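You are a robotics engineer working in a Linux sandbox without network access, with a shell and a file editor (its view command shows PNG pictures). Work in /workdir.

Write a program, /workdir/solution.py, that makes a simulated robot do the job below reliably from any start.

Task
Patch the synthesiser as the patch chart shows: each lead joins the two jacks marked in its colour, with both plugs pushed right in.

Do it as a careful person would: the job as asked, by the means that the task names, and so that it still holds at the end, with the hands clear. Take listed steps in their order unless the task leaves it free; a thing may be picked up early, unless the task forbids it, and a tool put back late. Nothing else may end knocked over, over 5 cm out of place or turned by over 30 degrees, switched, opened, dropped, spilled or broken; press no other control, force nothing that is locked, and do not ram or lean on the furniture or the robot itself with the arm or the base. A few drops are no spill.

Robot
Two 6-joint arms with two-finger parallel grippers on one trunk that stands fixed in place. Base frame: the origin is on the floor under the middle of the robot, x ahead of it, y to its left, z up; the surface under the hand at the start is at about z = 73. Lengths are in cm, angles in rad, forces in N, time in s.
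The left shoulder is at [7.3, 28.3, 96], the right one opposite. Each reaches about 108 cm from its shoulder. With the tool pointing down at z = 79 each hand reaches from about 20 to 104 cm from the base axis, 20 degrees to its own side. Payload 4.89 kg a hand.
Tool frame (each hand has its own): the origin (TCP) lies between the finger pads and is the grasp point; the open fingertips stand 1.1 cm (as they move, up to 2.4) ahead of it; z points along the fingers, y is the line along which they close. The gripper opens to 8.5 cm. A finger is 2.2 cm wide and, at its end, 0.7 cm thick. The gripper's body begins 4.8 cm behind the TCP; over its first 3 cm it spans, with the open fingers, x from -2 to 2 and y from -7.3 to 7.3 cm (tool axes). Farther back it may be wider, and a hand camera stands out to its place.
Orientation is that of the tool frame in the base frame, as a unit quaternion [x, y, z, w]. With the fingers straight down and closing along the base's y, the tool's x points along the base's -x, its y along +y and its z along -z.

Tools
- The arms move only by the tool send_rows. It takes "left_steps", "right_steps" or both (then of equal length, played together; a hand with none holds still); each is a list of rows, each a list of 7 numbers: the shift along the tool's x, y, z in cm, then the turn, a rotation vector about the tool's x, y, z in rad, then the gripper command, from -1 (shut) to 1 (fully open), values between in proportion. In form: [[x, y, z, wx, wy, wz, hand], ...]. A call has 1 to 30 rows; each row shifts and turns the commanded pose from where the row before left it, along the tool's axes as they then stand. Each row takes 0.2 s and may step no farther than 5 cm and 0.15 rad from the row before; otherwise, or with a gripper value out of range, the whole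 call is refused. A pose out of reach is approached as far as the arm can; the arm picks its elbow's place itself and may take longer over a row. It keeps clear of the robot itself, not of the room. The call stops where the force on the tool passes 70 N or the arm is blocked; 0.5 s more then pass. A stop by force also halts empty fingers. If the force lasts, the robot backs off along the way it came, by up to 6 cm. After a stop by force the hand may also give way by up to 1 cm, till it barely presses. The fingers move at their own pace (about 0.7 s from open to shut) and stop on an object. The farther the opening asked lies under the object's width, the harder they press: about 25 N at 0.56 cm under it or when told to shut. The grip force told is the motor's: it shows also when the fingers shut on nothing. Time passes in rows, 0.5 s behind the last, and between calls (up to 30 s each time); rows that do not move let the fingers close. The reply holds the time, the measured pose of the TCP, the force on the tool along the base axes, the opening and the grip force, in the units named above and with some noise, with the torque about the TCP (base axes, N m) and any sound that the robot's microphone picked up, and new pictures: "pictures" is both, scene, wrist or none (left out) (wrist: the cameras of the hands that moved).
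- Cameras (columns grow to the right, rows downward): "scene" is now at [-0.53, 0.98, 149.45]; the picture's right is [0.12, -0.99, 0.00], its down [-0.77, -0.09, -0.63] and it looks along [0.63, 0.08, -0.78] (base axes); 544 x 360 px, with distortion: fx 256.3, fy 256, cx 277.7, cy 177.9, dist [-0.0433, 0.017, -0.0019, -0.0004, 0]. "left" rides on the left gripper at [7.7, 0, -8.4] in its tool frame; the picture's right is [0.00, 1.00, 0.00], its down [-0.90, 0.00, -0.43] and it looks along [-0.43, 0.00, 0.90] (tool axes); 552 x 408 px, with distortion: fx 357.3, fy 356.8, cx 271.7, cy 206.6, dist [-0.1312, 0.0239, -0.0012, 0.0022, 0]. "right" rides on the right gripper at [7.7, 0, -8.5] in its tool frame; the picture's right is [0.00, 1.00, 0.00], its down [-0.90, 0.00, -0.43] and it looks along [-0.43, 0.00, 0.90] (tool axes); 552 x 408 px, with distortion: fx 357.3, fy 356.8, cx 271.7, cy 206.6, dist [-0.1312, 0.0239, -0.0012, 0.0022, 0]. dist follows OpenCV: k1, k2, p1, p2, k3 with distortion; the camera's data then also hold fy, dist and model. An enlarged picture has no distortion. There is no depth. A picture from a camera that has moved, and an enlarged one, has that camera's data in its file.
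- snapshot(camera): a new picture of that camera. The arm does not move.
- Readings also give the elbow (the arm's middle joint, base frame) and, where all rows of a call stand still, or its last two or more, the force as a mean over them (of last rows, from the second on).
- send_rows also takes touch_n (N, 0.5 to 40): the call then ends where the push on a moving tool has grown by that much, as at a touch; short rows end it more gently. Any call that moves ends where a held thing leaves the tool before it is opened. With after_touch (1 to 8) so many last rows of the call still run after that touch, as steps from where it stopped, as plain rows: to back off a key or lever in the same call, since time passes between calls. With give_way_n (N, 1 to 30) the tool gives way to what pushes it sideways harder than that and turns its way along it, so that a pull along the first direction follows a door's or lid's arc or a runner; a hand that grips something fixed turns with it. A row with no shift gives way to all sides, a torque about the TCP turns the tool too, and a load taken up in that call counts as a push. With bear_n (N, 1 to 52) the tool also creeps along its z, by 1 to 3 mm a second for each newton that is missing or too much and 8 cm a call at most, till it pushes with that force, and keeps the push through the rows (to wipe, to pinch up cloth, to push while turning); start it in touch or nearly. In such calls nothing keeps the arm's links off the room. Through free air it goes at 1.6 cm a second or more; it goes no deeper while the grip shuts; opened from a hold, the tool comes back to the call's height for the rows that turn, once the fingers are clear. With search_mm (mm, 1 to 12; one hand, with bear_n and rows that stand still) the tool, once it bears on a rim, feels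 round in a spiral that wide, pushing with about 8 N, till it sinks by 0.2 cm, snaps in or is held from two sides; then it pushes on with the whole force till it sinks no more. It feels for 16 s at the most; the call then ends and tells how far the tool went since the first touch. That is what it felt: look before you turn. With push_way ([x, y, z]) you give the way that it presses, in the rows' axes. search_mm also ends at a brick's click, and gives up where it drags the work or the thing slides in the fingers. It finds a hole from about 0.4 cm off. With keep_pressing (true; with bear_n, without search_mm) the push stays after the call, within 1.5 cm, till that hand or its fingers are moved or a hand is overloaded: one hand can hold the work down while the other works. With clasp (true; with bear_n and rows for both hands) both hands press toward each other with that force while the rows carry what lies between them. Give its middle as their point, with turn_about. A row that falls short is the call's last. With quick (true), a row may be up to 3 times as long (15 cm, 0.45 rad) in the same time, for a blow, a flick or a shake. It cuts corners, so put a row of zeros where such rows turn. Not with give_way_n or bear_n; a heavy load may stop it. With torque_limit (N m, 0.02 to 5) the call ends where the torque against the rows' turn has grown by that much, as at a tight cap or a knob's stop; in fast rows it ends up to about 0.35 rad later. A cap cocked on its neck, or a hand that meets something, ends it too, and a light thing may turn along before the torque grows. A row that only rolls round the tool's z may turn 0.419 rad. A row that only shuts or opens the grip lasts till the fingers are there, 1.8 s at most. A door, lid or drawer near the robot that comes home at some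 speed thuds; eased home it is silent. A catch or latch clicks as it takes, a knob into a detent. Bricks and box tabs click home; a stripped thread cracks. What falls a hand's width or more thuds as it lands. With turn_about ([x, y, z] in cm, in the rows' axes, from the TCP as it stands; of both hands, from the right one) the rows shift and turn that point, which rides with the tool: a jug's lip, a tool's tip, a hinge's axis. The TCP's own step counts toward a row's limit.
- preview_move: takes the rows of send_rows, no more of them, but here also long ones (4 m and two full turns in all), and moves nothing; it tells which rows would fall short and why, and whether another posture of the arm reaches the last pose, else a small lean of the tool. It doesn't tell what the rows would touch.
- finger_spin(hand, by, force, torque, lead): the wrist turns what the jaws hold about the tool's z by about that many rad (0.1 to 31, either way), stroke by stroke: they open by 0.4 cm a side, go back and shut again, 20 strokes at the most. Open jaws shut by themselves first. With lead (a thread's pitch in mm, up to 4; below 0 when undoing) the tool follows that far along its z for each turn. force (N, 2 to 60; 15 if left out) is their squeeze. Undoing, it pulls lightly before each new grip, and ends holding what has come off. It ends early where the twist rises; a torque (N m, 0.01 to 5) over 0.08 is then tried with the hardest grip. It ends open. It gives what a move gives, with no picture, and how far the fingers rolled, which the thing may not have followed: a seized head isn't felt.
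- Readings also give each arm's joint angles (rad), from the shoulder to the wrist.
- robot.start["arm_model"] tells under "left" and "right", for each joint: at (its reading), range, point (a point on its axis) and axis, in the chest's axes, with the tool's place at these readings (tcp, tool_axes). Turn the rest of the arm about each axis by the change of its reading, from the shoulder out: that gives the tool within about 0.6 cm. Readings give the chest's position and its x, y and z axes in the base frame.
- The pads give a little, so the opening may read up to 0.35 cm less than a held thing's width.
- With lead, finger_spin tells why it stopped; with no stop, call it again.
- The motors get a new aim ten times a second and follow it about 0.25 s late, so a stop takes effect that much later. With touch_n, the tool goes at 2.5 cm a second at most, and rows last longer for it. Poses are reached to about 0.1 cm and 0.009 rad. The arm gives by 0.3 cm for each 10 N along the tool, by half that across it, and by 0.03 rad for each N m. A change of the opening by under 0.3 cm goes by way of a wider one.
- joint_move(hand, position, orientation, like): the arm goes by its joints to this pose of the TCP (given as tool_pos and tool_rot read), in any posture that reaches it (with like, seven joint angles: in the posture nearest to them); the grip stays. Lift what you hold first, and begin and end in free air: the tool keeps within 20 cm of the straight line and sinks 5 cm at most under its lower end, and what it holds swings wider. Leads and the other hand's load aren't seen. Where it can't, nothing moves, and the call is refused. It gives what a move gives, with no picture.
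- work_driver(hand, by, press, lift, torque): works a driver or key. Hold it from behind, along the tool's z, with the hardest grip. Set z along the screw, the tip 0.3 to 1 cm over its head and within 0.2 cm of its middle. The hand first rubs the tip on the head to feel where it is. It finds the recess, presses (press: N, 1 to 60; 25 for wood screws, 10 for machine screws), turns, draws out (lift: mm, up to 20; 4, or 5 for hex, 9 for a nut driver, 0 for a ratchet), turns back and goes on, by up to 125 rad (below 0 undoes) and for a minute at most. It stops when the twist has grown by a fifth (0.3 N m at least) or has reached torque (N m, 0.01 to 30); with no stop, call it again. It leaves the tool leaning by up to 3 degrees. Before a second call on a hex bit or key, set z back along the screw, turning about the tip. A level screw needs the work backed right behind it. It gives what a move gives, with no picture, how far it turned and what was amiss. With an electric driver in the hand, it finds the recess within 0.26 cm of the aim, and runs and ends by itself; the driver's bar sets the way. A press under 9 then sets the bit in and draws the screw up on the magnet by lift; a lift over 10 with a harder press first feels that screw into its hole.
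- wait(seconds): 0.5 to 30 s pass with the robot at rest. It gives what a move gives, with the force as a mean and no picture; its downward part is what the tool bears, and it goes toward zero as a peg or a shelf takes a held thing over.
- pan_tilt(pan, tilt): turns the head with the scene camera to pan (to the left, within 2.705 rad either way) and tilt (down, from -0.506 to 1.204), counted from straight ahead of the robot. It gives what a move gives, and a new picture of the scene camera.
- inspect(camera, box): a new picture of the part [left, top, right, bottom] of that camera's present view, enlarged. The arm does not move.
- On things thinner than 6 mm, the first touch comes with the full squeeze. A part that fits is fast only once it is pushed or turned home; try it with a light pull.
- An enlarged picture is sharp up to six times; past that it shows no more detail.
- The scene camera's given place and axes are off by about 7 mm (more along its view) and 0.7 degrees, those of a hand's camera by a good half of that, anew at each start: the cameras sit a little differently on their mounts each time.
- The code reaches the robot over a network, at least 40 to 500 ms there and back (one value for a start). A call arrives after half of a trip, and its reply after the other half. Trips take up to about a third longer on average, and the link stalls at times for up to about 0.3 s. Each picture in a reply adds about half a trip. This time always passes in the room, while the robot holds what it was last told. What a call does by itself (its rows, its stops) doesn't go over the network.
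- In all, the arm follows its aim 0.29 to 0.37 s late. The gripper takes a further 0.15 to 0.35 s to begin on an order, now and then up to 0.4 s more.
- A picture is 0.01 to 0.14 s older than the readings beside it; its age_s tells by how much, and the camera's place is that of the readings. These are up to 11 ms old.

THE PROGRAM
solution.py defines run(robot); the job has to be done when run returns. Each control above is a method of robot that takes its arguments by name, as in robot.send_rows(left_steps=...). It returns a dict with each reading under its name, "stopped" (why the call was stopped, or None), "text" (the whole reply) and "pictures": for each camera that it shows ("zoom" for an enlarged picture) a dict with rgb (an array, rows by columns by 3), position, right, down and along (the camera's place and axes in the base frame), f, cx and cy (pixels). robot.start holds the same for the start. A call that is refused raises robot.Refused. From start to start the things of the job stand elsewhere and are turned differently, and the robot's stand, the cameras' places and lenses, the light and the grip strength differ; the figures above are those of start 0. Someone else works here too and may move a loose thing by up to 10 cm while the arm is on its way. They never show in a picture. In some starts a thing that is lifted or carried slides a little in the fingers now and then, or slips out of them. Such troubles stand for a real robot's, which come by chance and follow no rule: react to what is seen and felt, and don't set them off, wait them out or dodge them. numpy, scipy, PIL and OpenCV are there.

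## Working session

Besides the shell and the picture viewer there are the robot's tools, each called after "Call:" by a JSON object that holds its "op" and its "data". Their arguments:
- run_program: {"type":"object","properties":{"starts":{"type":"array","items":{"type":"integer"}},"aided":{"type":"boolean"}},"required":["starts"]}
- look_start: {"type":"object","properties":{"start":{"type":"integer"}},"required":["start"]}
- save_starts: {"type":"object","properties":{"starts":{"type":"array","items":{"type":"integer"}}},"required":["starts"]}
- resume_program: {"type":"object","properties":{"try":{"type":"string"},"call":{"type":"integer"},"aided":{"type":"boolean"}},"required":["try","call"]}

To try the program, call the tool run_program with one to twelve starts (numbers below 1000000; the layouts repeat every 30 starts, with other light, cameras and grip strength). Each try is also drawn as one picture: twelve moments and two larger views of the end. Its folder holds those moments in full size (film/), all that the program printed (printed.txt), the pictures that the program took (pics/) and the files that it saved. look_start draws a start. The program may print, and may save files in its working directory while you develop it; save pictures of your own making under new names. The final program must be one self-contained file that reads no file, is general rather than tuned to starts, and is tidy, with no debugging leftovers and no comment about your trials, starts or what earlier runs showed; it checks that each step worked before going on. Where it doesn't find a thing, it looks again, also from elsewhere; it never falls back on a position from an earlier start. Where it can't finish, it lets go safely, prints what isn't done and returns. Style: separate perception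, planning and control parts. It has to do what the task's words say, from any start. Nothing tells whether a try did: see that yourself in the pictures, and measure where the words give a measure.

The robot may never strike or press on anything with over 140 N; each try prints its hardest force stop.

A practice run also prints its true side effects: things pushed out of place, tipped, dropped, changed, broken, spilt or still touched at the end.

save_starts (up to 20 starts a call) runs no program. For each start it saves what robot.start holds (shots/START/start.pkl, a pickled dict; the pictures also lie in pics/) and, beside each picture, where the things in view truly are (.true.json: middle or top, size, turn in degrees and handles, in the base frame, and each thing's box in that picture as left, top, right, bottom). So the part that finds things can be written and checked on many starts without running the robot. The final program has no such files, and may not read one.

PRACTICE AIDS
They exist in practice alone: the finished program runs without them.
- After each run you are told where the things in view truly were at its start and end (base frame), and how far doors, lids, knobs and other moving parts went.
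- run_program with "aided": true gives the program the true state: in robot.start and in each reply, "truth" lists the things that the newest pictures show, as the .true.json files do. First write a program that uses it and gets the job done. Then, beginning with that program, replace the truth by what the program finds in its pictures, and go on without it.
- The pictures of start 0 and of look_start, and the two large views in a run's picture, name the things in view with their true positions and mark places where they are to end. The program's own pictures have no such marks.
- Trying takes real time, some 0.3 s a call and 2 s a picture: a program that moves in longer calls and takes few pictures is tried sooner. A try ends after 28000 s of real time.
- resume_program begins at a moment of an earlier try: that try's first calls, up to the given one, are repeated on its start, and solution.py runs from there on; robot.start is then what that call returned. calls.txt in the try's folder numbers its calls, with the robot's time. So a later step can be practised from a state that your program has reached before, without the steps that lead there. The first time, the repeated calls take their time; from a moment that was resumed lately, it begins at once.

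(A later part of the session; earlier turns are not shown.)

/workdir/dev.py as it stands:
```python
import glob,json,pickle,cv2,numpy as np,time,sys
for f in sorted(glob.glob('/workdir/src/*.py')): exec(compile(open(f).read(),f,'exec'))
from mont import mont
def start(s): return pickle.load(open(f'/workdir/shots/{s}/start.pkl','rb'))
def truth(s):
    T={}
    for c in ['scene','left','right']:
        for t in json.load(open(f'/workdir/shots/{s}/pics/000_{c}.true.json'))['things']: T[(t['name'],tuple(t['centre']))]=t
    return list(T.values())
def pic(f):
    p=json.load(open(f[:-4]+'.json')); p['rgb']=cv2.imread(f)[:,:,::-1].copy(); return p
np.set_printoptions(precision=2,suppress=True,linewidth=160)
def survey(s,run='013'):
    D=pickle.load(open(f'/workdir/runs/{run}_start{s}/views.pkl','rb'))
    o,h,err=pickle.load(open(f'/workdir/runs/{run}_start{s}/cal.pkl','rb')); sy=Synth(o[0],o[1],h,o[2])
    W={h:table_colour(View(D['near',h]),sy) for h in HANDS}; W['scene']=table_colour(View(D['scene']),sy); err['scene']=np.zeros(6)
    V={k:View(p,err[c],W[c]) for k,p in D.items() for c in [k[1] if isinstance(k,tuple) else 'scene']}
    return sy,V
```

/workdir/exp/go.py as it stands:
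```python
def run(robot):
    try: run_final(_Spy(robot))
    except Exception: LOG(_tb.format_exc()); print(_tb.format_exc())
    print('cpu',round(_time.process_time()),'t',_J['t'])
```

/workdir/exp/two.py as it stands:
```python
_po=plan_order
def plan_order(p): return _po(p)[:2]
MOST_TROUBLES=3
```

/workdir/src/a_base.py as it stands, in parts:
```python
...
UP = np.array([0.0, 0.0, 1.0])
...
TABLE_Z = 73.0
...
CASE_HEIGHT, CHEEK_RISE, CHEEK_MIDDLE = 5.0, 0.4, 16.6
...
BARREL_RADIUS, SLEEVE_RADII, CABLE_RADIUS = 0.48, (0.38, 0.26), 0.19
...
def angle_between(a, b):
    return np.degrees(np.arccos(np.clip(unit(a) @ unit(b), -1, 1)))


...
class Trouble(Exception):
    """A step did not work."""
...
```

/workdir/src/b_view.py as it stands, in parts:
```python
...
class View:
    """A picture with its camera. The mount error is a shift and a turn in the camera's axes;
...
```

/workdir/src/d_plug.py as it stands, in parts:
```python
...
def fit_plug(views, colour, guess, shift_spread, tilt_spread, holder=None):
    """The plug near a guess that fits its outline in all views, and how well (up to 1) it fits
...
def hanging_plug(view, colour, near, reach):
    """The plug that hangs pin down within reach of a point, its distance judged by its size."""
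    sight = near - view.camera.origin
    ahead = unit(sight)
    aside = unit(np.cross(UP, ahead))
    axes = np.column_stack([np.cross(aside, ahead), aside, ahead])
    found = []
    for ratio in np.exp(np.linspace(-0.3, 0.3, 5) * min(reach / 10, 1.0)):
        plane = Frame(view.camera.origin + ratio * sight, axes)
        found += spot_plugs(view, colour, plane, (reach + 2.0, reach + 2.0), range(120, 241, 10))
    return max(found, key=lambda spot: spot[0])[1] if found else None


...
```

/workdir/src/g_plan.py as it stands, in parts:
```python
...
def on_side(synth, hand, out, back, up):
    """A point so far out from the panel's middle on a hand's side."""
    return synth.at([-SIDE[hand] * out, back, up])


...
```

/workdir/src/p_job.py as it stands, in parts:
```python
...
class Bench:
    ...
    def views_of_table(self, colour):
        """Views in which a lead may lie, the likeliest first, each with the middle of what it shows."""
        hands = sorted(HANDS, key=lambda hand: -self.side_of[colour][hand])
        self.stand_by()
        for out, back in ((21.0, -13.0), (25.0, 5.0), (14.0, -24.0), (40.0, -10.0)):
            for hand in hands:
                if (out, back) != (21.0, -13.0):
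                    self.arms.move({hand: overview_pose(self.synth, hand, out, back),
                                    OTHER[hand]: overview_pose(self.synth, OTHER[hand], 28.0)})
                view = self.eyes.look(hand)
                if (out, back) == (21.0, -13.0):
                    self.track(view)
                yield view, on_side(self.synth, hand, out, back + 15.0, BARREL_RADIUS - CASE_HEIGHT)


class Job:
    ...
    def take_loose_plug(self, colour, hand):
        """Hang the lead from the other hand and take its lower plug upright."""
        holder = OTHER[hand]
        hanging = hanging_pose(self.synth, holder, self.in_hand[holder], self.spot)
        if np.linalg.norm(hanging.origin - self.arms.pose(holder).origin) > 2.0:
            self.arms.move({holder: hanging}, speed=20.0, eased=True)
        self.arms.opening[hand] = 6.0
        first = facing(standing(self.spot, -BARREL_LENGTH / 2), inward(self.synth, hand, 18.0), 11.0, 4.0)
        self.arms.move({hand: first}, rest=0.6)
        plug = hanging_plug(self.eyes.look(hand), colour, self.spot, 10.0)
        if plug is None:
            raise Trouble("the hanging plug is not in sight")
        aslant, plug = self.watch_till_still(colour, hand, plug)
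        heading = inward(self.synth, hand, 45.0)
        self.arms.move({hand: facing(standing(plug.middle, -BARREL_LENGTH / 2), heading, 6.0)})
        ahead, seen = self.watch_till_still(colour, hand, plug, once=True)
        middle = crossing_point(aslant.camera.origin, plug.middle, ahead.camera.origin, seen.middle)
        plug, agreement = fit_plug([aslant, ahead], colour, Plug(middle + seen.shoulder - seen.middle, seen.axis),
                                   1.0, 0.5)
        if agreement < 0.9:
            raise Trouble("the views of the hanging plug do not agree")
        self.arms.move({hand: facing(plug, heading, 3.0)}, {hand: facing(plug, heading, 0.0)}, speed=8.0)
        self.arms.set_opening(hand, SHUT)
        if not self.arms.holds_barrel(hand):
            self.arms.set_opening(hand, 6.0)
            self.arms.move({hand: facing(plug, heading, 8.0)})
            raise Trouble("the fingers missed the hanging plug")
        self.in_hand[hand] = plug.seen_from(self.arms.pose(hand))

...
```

```bash
cd /workdir; cut -c1-230 runs/014_start0/trace.txt; grep -A12 "> take_loose" runs/014_start11/trace.txt | cut -c1-200 | tail -28
```

```text
[  0    0.0] > survey
[  1    2.6]    _search_from_head 8 L [52.15, 45.97, 112.0] F[0.0, -0.4, 0.6] g8.52 R [52.17, -46.04, 112.18] F[-0.3, 0.3, 1.3] g8.5 
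[  2    2.6]    _search_from_head snapshot {'camera': 'scene'}
[  3    2.6]    _read_from_head snapshot {'camera': 'scene'}
[  4    2.6]    _read_from_head inspect {'camera': 'scene', 'box': [217, 55, 332, 118]}
[  5    7.7]    survey 9 L [52.3, 30.64, 105.48] F[-0.4, 1.0, -0.6] g8.52 R [50.37, -11.17, 105.46] F[0.1, -0.4, 0.3] g8.5 
[  6    7.7]    survey snapshot {'camera': 'left'}
[  7    7.7]    survey snapshot {'camera': 'right'}
[  8   10.9]    survey 6 L [49.17, 20.2, 96.83] F[-0.2, -0.6, -0.6] g8.52 R [48.13, -0.18, 96.77] F[0.3, -0.3, 0.5] g8.5 
[  9   10.9]    survey snapshot {'camera': 'left'}
[ 10   10.9]    survey snapshot {'camera': 'right'}
[ 11   14.3]    survey 7 L [54.04, 24.91, 91.45] F[0.6, 0.5, 0.3] g8.52 R [52.72, -5.82, 91.5] F[0.2, 0.0, 0.1] g8.5 
[ 12   14.3]    survey snapshot {'camera': 'left'}
[ 13   14.3]    survey snapshot {'camera': 'right'}
[ 13   14.3] < survey [58.62  9.47 77.93] -2.57 chart [-7.28 42.96 11.47] 5 {'red': {'left': np.float32(283.6699), 'right': np.float32(201.75221)}, 'yellow': {'left': np.float32(625.2818), 'right': np.float32(278.98227)}, 'green':
[ 13   14.3] > pick_up red
[ 14   19.0]    stand_by 12 L [52.98, 30.88, 105.62] F[-0.3, 0.3, 0.3] g8.52 R [51.0, -11.04, 105.32] F[0.5, 0.2, -0.1] g8.5 
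[ 15   19.0]    views_of_table snapshot {'camera': 'left'}
[ 15   19.0] > track
[ 15   19.0] < track 0.04 [58.62  9.5  77.93] -2.63
[ 15   19.0] fit lying_plugs 1 red [57.11 29.93 73.41] [-1.   -0.01 -0.  ] moved [0.02 0.03 0.  ] ag 0.993 err [ 0.11  0.03 -0.09] tilt 89.9/90
[ 15   19.0] fit lying_plugs 1 red [91.56 34.3  73.41] [1.   0.02 0.  ] moved [-0.45  0.04 -0.  ] ag 0.990 err [ 0.06 -0.03 -0.09] tilt 90.1/90
[ 15   19.0] grasp red left None 0.0 [-26.11  29.27  -2.41] z [ 0.57  0.01 -0.82] 2.4 -1.01
[ 16   24.1]    pick_up 14 L [86.3, 33.92, 79.45] F[-0.9, 0.4, 0.3] g2.45 R [51.36, -11.29, 105.61] F[-0.1, 0.2, 0.8] g8.5 
[ 17   24.1]    pick_up inspect {'camera': 'left', 'box': [194, 114, 363, 282]}
[ 17   24.1] fit resting_plug 1 red [91.51 34.37 73.37] [ 1.    0.03 -0.01] moved [-0.69  0.05 -0.04] ag 0.995 err [ 0.01  0.03 -0.12] tilt 89.6/90
[ 18   26.3]    pick_up 4 L [88.92, 34.57, 76.9] F[-0.5, 0.9, 0.4] g2.45 
[ 19   28.6]    pick_up 6 L [89.04, 34.26, 75.58] F[0.2, 0.8, 1.8] g2.45 stopped in row 6 (left hand): the force on the tool changed by as much as was asked; the commanded pose now lies on the row's line, as far along as the tool 
[ 20   30.0]    pick_up 1 L [89.03, 34.25, 75.61] F[0.5, 0.1, 1.1] g0.99 
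[ 21   31.9]    pick_up 5 L [86.7, 34.08, 84.71] F[-0.3, -0.8, -0.3] g0.99 
[ 21   31.9] > take_loose_plug red right
[ 22   36.2]    take_loose_plug 17 L [59.64, 29.68, 120.24] F[0.2, -1.0, -0.3] g0.99 
[ 23   39.6]    take_loose_plug 13 R [43.75, 30.59, 95.81] F[0.4, -0.1, 0.8] g6.06 
[ 24   39.6]    take_loose_plug snapshot {'camera': 'right'}
[ 25   39.6]    watch_till_still inspect {'camera': 'right', 'box': [240, 192, 358, 310]}
[ 25   39.6] fit watch_till_still 1 red [55.18 35.59 92.44] [0.49 0.19 0.85] moved [-2.73 -1.04  0.56] ag 0.924 err [-0.15 -0.02  1.11] tilt 148.6/1
[ 26   42.8]    wait wait {'seconds': 1.2}
[ 27   42.8]    watch_till_still inspect {'camera': 'right', 'box': [239, 186, 362, 309]}
[ 27   42.8] fit watch_till_still 1 red [55.05 35.54 92.47] [0.46 0.18 0.87] moved [-1.82 -0.66  0.24] ag 0.924 err [-0.26 -0.06  1.11] tilt 150.4/1
[ 28   45.3]    take_loose_plug 4 R [49.12, 30.05, 92.93] F[0.9, -0.1, 0.7] g6.06 
[ 29   45.3]    watch_till_still inspect {'camera': 'right', 'box': [201, 207, 357, 363]}
[ 29   45.3] fit watch_till_still 1 red [55.4  36.06 92.46] [0.29 0.28 0.92] moved [ 0.45  0.5  -0.23] ag 0.911 err [0.29 0.35 1.05] tilt 156.5/1
[ 29   45.3] fit take_loose_plug 2 red [54.88 35.5  92.57] [0.1  0.07 0.99] moved [ 0.06  0.04 -0.04] ag 0.901 err [-0.03  0.03  1.08] tilt 173.1/1
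[ 30   50.0]    take_loose_plug 24 R [52.14, 32.47, 92.24] F[0.1, -0.2, 1.5] g6.06 stopped in row 9 (right hand): the arm was blocked; the commanded pose is now the measured one
[ 30   50.0] > recover the move stopped: stopped in row 9 (right hand): the arm was blocked; the commanded pose is now the measured one
[ 31   51.2]    wait wait {'seconds': 0.5}
[ 31   51.2] > take_loose_plug red right
[ 32   54.3]    take_loose_plug 11 R [43.89, 30.23, 95.72] F[0.0, -0.5, -0.9] g6.06 
[ 33   54.3]    take_loose_plug snapshot {'camera': 'right'}
[ 34   54.3]    watch_till_still inspect {'camera': 'right', 'box': [247, 190, 365, 308]}
[ 34   54.3] fit watch_till_still 1 red [55.07 35.59 92.33] [0.47 0.19 0.86] moved [-1.87 -0.74  0.23] ag 0.923 err [-0.14 -0.02  1.08] tilt 149.8/1
[ 35   57.1]    take_loose_plug 4 R [49.08, 30.48, 92.98] F[0.0, 0.1, -0.4] g6.06 
[ 36   57.1]    watch_till_still inspect {'camera': 'right', 'box': [195, 203, 353, 360]}
[ 36   57.1] > recover the hanging plug is out of sight
[ 37   58.6]    wait wait {'seconds': 0.5}
[ 37   58.6] > take_loose_plug red right
[ 38   60.8]    take_loose_plug 7 R [43.82, 30.46, 95.87] F[-0.5, 0.0, -0.3] g6.06 
[ 39   60.8]    take_loose_plug snapshot {'camera': 'right'}
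[ 40   60.8]    watch_till_still inspect {'camera': 'right', 'box': [243, 190, 361, 308]}
[ 40   60.8] fit watch_till_still 1 red [55.02 35.56 92.37] [0.47 0.19 0.86] moved [-1.11 -0.44  0.08] ag 0.924 err [-0.2  -0.04  1.12] tilt 149.4/1
[ 41   63.7]    take_loose_plug 4 R [48.74, 30.34, 92.88] F[-0.4, 0.0, -0.5] g6.06 
[ 42   63.7]    watch_till_still inspect {'camera': 'right', 'box': [193, 207, 349, 362]}
[ 42   63.7] > recover the hanging plug is out of sight
[ 43   65.2]    wait wait {'seconds': 0.5}
[ 43   65.2] > put_down
[ 36   78.0]    take_loose_plug 15 L [50.06, -12.1, 95.53] F[0.3, -0.2, 1.1] g5.96 
[ 37   78.0]    take_loose_plug snapshot {'camera': 'left'}
[ 38   78.0]    watch_till_still inspect {'camera': 'left', 'box': [222, 196, 320, 294]}
[ 38   78.0] > recover the hanging plug is out of sight
[ 39   80.2]    wait wait {'seconds': 0.5}
[ 39   80.2] > take_loose_plug red left
[ 40   81.9]    take_loose_plug 4 L [50.3, -12.41, 95.86] F[-0.3, 0.4, -0.9] g6.0 
[ 41   81.9]    take_loose_plug snapshot {'camera': 'left'}
[ 42   81.9]    watch_till_still inspect {'camera': 'left', 'box': [216, 185, 331, 299]}
[ 42   81.9] fit watch_till_still 1 red [ 62.34 -14.81  91.24] [ 0.51 -0.1   0.85] moved [-1.61  0.34  0.22] ag 0.921 err [0.17 0.11 1.1 ] tilt 148.4/1
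[ 43   84.8]    take_loose_plug 4 L [56.06, -10.06, 91.87] F[0.4, -0.1, 0.0] g5.96 
[ 44   84.8]    watch_till_still inspect {'camera': 'left', 'box': [194, 215, 346, 367]}
[ 44   84.8] fit watch_till_still 1 red [ 62.37 -15.15  91.32] [ 0.32 -0.26  0.91] moved [ 0.81 -0.6  -0.22] ag 0.914 err [ 0.41 -0.17  1.11] tilt 155.6/1
[ 44   84.8] fit take_loose_plug 2 red [ 62.12 -14.89  91.39] [ 0.19 -0.11  0.97] moved [ 0.09 -0.07 -0.03] ag 0.895 err [ 0.31 -0.07  1.12] tilt 167.1/1
[ 44   84.8] > recover the views of the hanging plug do not agree
[ 45   87.5]    wait wait {'seconds': 0.5}
[ 45   87.5] > take_loose_plug red left
[ 46   89.8]    take_loose_plug 7 L [50.43, -12.29, 95.82] F[0.8, 0.2, -0.3] g6.01 
[ 47   89.8]    take_loose_plug snapshot {'camera': 'left'}
[ 48   89.8]    watch_till_still inspect {'camera': 'left', 'box': [214, 187, 329, 302]}
[ 48   89.8] fit watch_till_still 1 red [ 62.39 -14.72  91.23] [ 0.53 -0.11  0.84] moved [-2.56  0.51  0.47] ag 0.921 err [0.2  0.01 1.11] tilt 146.9/1
[ 49   92.8]    take_loose_plug 4 L [56.05, -9.96, 91.98] F[0.3, 0.8, 0.0] g6.01 
[ 50   92.8]    watch_till_still inspect {'camera': 'left', 'box': [195, 215, 346, 366]}
[ 50   92.8] fit watch_till_still 1 red [ 62.39 -15.09  91.34] [ 0.31 -0.25  0.92] moved [-0.29  0.29 -0.07] ag 0.915 err [ 0.45 -0.22  1.13] tilt 156.4/1
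[ 50   92.8] fit take_loose_plug 2 red [ 62.1  -14.8   91.39] [ 0.2  -0.12  0.97] moved [ 0.1  -0.07 -0.05] ag 0.896 err [ 0.28 -0.06  1.12] tilt 166.4/1
[ 50   92.8] > recover the views of the hanging plug do not agree
[ 51   95.6]    wait wait {'seconds': 0.5}
[ 51   95.6] > put_down
```

View /workdir/runs/014_start0/film.png

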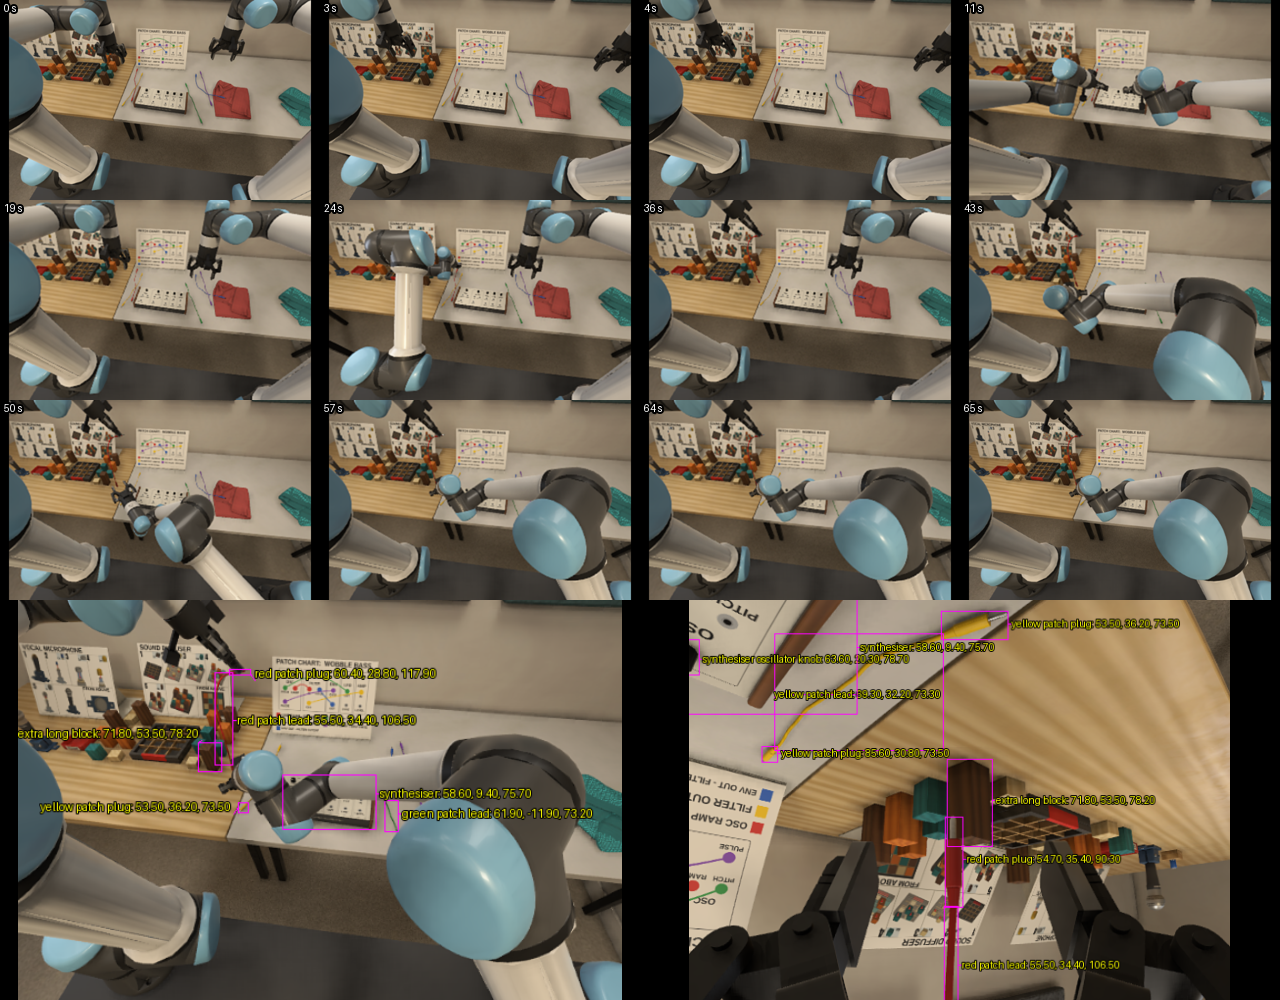

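```bash
cd /workdir && python3 - <<'E'
s=open('src/d_plug.py').read()
s=s.replace('range(120, 241, 10)','range(-50, 51, 10)')
s=s.replace('''    axes = np.column_stack([np.cross(aside, ahead), aside, ahead])''','''    axes = np.column_stack([np.cross(aside, ahead), aside, ahead])      # the first points down''')
open('src/d_plug.py','w').write(s)
s=open('src/p_job.py').read()
s=s.replace('if agreement < 0.9:\n            raise Trouble("the views of the hanging','if agreement < 0.9 or angle_between(plug.axis, -UP) > 50:\n            raise Trouble("the views of the hanging')
s=s.replace('''yield view, on_side(self.synth, hand, out, back + 15.0, BARREL_RADIUS - CASE_HEIGHT)''','''yield view, np.r_[on_side(self.synth, hand, out, back + 15.0, 0.0)[:2], TABLE_Z + BARREL_RADIUS]''')
open('src/p_job.py','w').write(s)
E
sed -n '/> pick_up/,/> take_loose/p' runs/014_start11/trace.txt | cut -c1-190 | head -40
cat > t9.py <<'E'
from dev import *
import os
for s,n in [(0,None),(11,None),(18,None)]:
    fs=sorted(glob.glob(f'runs/014_start{s}/pics/*.png'))[-3:]
    for f in fs:
        p=pic(f); v=View(p,white=np.array([168,154,137.])); near={0:[54.7,35.4,90.5],11:[61.6,-14.6,89.4],18:[60,36,90.7]}[s]
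        t=time.time(); q=hanging_plug(v,'red',np.array(near)+[1,1,1],10 if 'zoom' not in f else 2.5)
        if q is None: print(f,None); continue
        r,ag=fit_plug([v],'red',q,1.,.3); print(f,q.middle-near,r.middle-near,r.axis,round(ag,3),round(time.time()-t,2))
E
python3 t9.py; python3 build.py exp/trace.py exp/two.py exp/go.py
```

```text
[ 13   14.7] > pick_up red
[ 14   19.7]    stand_by 12 L [55.67, 29.38, 105.54] F[0.3, 0.7, 0.8] g8.5 R [59.38, -12.38, 105.38] F[-0.7, -0.8, -0.1] g8.51 
[ 15   19.7]    views_of_table snapshot {'camera': 'left'}
[ 15   19.7] > track
[ 15   19.7] < track 0.02 [64.17  9.08 77.98] 5.05
[ 15   19.7] fit lying_plugs 1 red [84.81 24.93 73.46] [1.   0.05 0.  ] moved [-0.32 -0.03 -0.  ] ag 0.993 err [ 0.11  0.08 -0.04] tilt 90.1/90
[ 15   19.7] fit lying_plugs 1 red [49.85 23.03 73.46] [-1.   -0.07  0.  ] moved [ 0.12 -0.01  0.  ] ag 0.996 err [ 0.05  0.11 -0.04] tilt 90.0/90
[ 15   19.7] grasp red right left 3.2 [-15.14 -12.17  -2.36] z [ 0.42  0.03 -0.91] 2.4 -0.79
[ 16   25.6]    pick_up 16 L [66.98, 34.48, 99.91] F[-0.9, 0.1, 0.6] g2.39 R [48.5, 22.7, 80.04] F[0.1, 0.2, -0.1] g2.44 
[ 17   25.6]    pick_up inspect {'camera': 'right', 'box': [192, 107, 366, 282]}
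[ 17   25.6] fit resting_plug 1 red [49.87 23.07 73.45] [-1.   -0.07  0.01] moved [ 0.34  0.03 -0.02] ag 0.973 err [ 0.07  0.14 -0.06] tilt 90.5/90
[ 18   27.9]    pick_up 4 R [50.86, 23.28, 76.95] F[0.2, -0.1, 0.0] g2.44 
[ 19   30.0]    pick_up 6 R [50.75, 23.26, 75.67] F[0.2, -0.4, -0.1] g2.44 
[ 20   31.5]    pick_up 1 R [50.74, 23.25, 75.69] F[0.9, -0.1, 0.7] g1.02 
[ 20   31.5] > draw_out
[ 21   32.6]    draw_out 1 R [50.69, 23.07, 75.88] F[1.5, 0.6, -0.3] g1.02 
[ 22   34.8]    draw_out 6 L [66.47, 25.84, 87.32] F[-0.4, -0.3, -0.1] g2.38 
[ 23   34.8]    draw_out snapshot {'camera': 'left'}
[ 23   34.8] > track
[ 23   34.8] < track 0.07 [64.13  9.15 77.98] 5.05
[ 24   37.2]    draw_out 4 L [66.05, 25.95, 81.37] F[-0.9, -0.1, -0.1] g2.38 
[ 25   39.5]    draw_out 6 L [66.04, 26.1, 80.39] F[-0.6, 0.4, 0.4] g2.37 stopped in row 6 (left hand): the force on the tool changed by as much as was asked; the commanded pose now lies on 
[ 26   41.0]    draw_out 1 L [66.07, 25.77, 80.44] F[1.2, -9.4, 0.2] g1.21 
[ 27   43.5]    draw_out 8 L [66.07, 25.29, 82.78] F[-0.9, -6.4, -14.1] g1.21 
[ 28   50.4]    draw_out 30 R [49.96, 19.08, 90.21] F[0.8, 0.4, 0.4] g1.02 
[ 29   57.3]    draw_out 30 R [49.15, 15.1, 104.5] F[-0.2, 0.8, -1.4] g0.97 
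[ 30   61.6]    draw_out 17 R [48.53, 12.71, 112.82] F[-0.3, 0.1, 0.7] g0.97 
[ 31   63.5]    draw_out 5 L [66.12, 25.77, 81.46] F[-0.9, -4.1, -13.4] g1.21 
[ 32   65.9]    draw_out 7 L [66.23, 26.01, 80.47] F[-3.0, -5.4, -6.8] g1.21 
[ 33   68.3]    draw_out 1 L [66.23, 26.01, 80.49] F[0.6, 0.0, 0.5] g2.34 
[ 34   70.4]    draw_out 6 L [66.87, 34.5, 99.91] F[0.2, 0.7, 0.1] g2.34 
[ 34   70.4] > take_loose_plug red left
runs/014_start0/pics/047_right.png [ 0.85  0.43 -0.73] [ 0.15  0.23 -0.47] [ 0.03  0.01 -1.  ] 0.995 0.48
runs/014_start0/pics/048_zoom.png [ 1.7   0.76 -1.07] [-0.22  0.09 -0.35] [ 0.05  0.   -1.  ] 0.999 0.27
runs/014_start0/pics/051_zoom.png [-0.33  0.03 -0.46] [ 0.11  0.32 -0.47] [ 0.05  0.03 -1.  ] 0.99 0.43
runs/014_start11/pics/059_left.png [ 4.24 -1.16 -1.06] [ 2.76 -0.77 -0.51] [-0.08  0.01 -1.  ] 0.995 0.33
runs/014_start11/pics/061_zoom.png [ 2.35 -0.68 -0.4 ] [ 1.07 -0.37  0.08] [-0.01 -0.   -1.  ] 0.999 0.39
runs/014_start11/pics/063_zoom.png [ 1.18 -1.11  0.05] [ 0.89 -0.84  0.11] [ 0.05 -0.06 -1.  ] 0.998 0.52
runs/014_start18/pics/052_right.png [ 0.88  0.47 -0.42] [ 1.13  0.55 -0.38] [ 0.03  0.02 -1.  ] 0.995 0.33
runs/014_start18/pics/053_zoom.png [ 0.88  0.47 -0.42] [ 0.3   0.37 -0.19] [ 0.11  0.04 -0.99] 0.999 0.46
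runs/014_start18/pics/055_zoom.png [ 1.25  1.66 -0.66] [ 0.24  0.65 -0.24] [ 0.06  0.07 -1.  ] 0.999 0.36
```

```bash
cd /workdir && ls -la . src exp && wc -l src/*.py && cat build.py && cat src/a_base.py
```

```text
.:
total 172
drwxr-xr-x 10 agent agent  4096 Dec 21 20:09 .
drwxr-xr-x 22 root  root   4096 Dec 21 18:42 ..
drwxr-xr-x  2 agent agent  4096 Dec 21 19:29 __pycache__
-rw-r--r--  1 agent agent   275 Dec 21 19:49 build.py
-rw-r--r--  1 agent agent  1066 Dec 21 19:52 dev.py
drwxr-xr-x  2 agent agent  4096 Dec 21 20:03 exp
-rw-r--r--  1 agent agent  4976 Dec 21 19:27 lib0.py
-rw-r--r--  1 agent agent  3090 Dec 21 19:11 meas1.py
-rw-r--r--  1 agent agent   920 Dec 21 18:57 mont.py
drwxr-xr-x  2 agent agent  4096 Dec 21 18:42 pics
drwxr-xr-x 19 agent agent  4096 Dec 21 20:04 runs
drwxr-xr-x 32 agent agent  4096 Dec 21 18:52 shots
-rw-r--r--  1 agent agent 69557 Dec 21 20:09 solution.py
drwxr-xr-x  2 agent agent  4096 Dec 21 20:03 src
drwxr-xr-x  3 agent agent  4096 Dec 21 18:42 start0
-rw-r--r--  1 agent agent  1932 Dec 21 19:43 synths.pkl
-rw-r--r--  1 agent agent   845 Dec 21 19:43 t1.py
-rw-r--r--  1 agent agent   613 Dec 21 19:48 t2.py
-rw-r--r--  1 agent agent   365 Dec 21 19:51 t3.py
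-rw-r--r--  1 agent agent   839 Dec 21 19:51 t4.py
-rw-r--r--  1 agent agent  1175 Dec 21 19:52 t5.py
-rw-r--r--  1 agent agent  1745 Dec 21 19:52 t6.py
-rw-r--r--  1 agent agent  1395 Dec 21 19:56 t7.py
-rw-r--r--  1 agent agent  1305 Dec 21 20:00 t8.py
-rw-r--r--  1 agent agent   545 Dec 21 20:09 t9.py
drwxr-xr-x  2 agent agent  4096 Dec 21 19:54 v

exp:
total 24
drwxr-xr-x  2 agent agent 4096 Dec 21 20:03 .
drwxr-xr-x 10 agent agent 4096 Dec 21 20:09 ..
-rw-r--r--  1 agent agent  174 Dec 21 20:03 go.py
-rw-r--r--  1 agent agent 1070 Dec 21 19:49 survey.py
-rw-r--r--  1 agent agent 2937 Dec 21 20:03 trace.py
-rw-r--r--  1 agent agent   68 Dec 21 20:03 two.py

src:
total 88
drwxr-xr-x  2 agent agent  4096 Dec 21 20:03 .
drwxr-xr-x 10 agent agent  4096 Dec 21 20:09 ..
-rw-r--r--  1 agent agent  5222 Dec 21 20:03 a_base.py
-rw-r--r--  1 agent agent  5645 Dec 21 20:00 b_view.py
-rw-r--r--  1 agent agent  9757 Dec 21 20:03 c_synth.py
-rw-r--r--  1 agent agent  9563 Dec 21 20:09 d_plug.py
-rw-r--r--  1 agent agent 10918 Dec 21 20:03 g_plan.py
-rw-r--r--  1 agent agent  5448 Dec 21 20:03 m_arms.py
-rw-r--r--  1 agent agent 19813 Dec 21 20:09 p_job.py
  153 src/a_base.py
  121 src/b_view.py
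  182 src/c_synth.py
  177 src/d_plug.py
  236 src/g_plan.py
  120 src/m_arms.py
  390 src/p_job.py
 1379 total
import glob,sys
src=''.join(open(f).read() for f in sorted(glob.glob('/workdir/src/*.py')))
if len(sys.argv)>1:
    src=src.replace('\ndef run(robot)','\ndef run_final(robot)')
    for f in sys.argv[1:]: src+='\n\n'+open(f).read()
open('/workdir/solution.py','w').write(src)
"""Patch a synthesiser as its patch chart shows.

For each lead, one hand picks a plug off the table (the other raises the end of the synthesiser
if that stands on the lead). The hands then take the plugs from the hanging lead in turn, so
that each holds one upright, measure each other's plug, and push them into the marked jacks.

Lengths are in cm. The file has four parts: geometry, perception, planning and control.
"""
import dataclasses
import functools
import itertools

import cv2
import numpy as np
from scipy.ndimage import map_coordinates
from scipy.optimize import least_squares
from scipy.spatial.transform import Rotation

# ======================================================================================
# Geometry
# ======================================================================================

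UP = np.array([0.0, 0.0, 1.0])
HANDS = ("left", "right")
OTHER = {"left": "right", "right": "left"}
SIDE = {"left": 1.0, "right": -1.0}          # sign of y on a hand's own side
TABLE_Z = 73.0

# The synthesiser, from the middle of its panel: to the right, to the back, up.
JACKS = {
    "OSC PITCH": (-12.7, 0.2), "OSC RAMP": (-9.3, 0.2), "FILTER IN": (-4.5, 0.2),
    "FILTER CUTOFF": (-1.1, 0.2), "ENV GATE": (3.5, 0.2), "LFO OUT": (8.1, 0.2), "AMP IN": (12.7, 0.2),
    "OSC PULSE": (-12.7, -4.2), "FILTER OUT": (-4.5, -4.2), "ENV OUT": (3.5, -4.2),
    "LFO SYNC": (8.1, -4.2), "AMP LEVEL": (12.7, -4.2),
}
JACK_PLACES = np.array([[u, v, 0.0] for u, v in JACKS.values()])
KNOB_PLACES = np.array([[u, 4.6, 0.8] for u in (-11.0, -2.8, 3.5, 8.1, 12.7)])
PANEL_HALF = np.array([16.0, 7.5])
CASE_HALF = np.array([17.2, 7.7])
CASE_HEIGHT, CHEEK_RISE, CHEEK_MIDDLE = 5.0, 0.4, 16.6

# The chart leans back; its diagram is the panel enlarged. Its sheet, from the diagram's middle:
CHART_SCALE, CHART_SLOPE, CHART_HEIGHT = 1.22, 60.0, 16.4
CHART_SHEET = np.array([[-21.0, -18.5, -3.0], [21.3, 11.8, 0.0]])

# A plug, along its axis from the shoulder that comes to rest on the panel.
PIN_LENGTH, BARREL_LENGTH, SLEEVE_LENGTH = 1.4, 2.6, 1.0
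PLUG_LENGTH = BARREL_LENGTH + SLEEVE_LENGTH
BARREL_RADIUS, SLEEVE_RADII, CABLE_RADIUS = 0.48, (0.38, 0.26), 0.19
CABLE_LENGTH, CABLE_BEND = 28.0, 3.0         # the plug's weight bends the cable over about this length

# The hand, in its tool frame.
FINGER_REACH, FINGER_HALF_WIDTH, FINGER_THICKNESS, WIDEST_GAP = 2.4, 1.1, 0.7, 8.5
CAMERA_PLACE = np.array([7.7, 0.0, -8.45])
CAMERA_PITCH = 25.5


def unit(vector):
    vector = np.asarray(vector, float)
    return vector / np.linalg.norm(vector)


def level(vector):
    """The horizontal direction of a vector."""
    return unit([vector[0], vector[1], 0.0])


def turned(axis, degrees):
    return Rotation.from_rotvec(unit(axis) * np.radians(degrees)).as_matrix()


def turn_onto(start, goal):
    """The smallest rotation that takes one direction to another."""
    return Rotation.align_vectors([goal], [start])[0].as_matrix()


def angle_between(a, b):
    return np.degrees(np.arccos(np.clip(unit(a) @ unit(b), -1, 1)))


def tool_axes(heading, lean):
    """The fingers point down, leaning toward the heading (degrees); the camera trails behind."""
    return turned(UP, heading) @ turned([0, -1, 0], lean) @ np.diag([-1.0, 1.0, -1.0])


class Frame:
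    """A place with three axes (the columns of a rotation matrix)."""

    def __init__(self, origin, axes):
        self.origin, self.axes = np.asarray(origin, float), np.asarray(axes, float)

    def at(self, local):
        return self.origin + np.asarray(local, float) @ self.axes.T

    def local(self, points):
        return (np.asarray(points, float) - self.origin) @ self.axes

    def shifted(self, shift):
        return Frame(self.origin + shift, self.axes)

    @staticmethod
    def placing(local, point, axes):
        """The frame with these axes that has its local point at the given point."""
        return Frame(np.asarray(point, float) - axes @ local, axes)


class Synth(Frame):
    """The panel's frame. The heading (degrees) is the way from its front to its back."""

    def __init__(self, x, y, heading, z=TABLE_Z + CASE_HEIGHT):
        super().__init__([x, y, z], turned(UP, heading - 90.0))
        self.heading = heading

    def jack(self, name):
        return self.at([*JACKS[name], 0.0])

    def nudged(self, right, back, degrees):
        x, y, z = self.at([right, back, 0.0])
        return Synth(x, y, self.heading + degrees, z)


class Plug:
    """The middle of a plug's shoulder and the way its pin points."""

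    def __init__(self, shoulder, axis):
        self.shoulder, self.axis = np.asarray(shoulder, float), unit(axis)

    def along(self, distance):
        return self.shoulder + distance * self.axis

    @property
    def tip(self):
        return self.along(PIN_LENGTH)

    @property
    def middle(self):
        return self.along(-BARREL_LENGTH / 2)

    def seen_from(self, frame):
        return Plug(frame.local(self.shoulder), self.axis @ frame.axes)

    def carried_by(self, frame):
        return Plug(frame.at(self.shoulder), frame.axes @ self.axis)


class Trouble(Exception):
    """A step did not work."""


class Lost(Trouble):
    """The synthesiser has to be searched for."""
```

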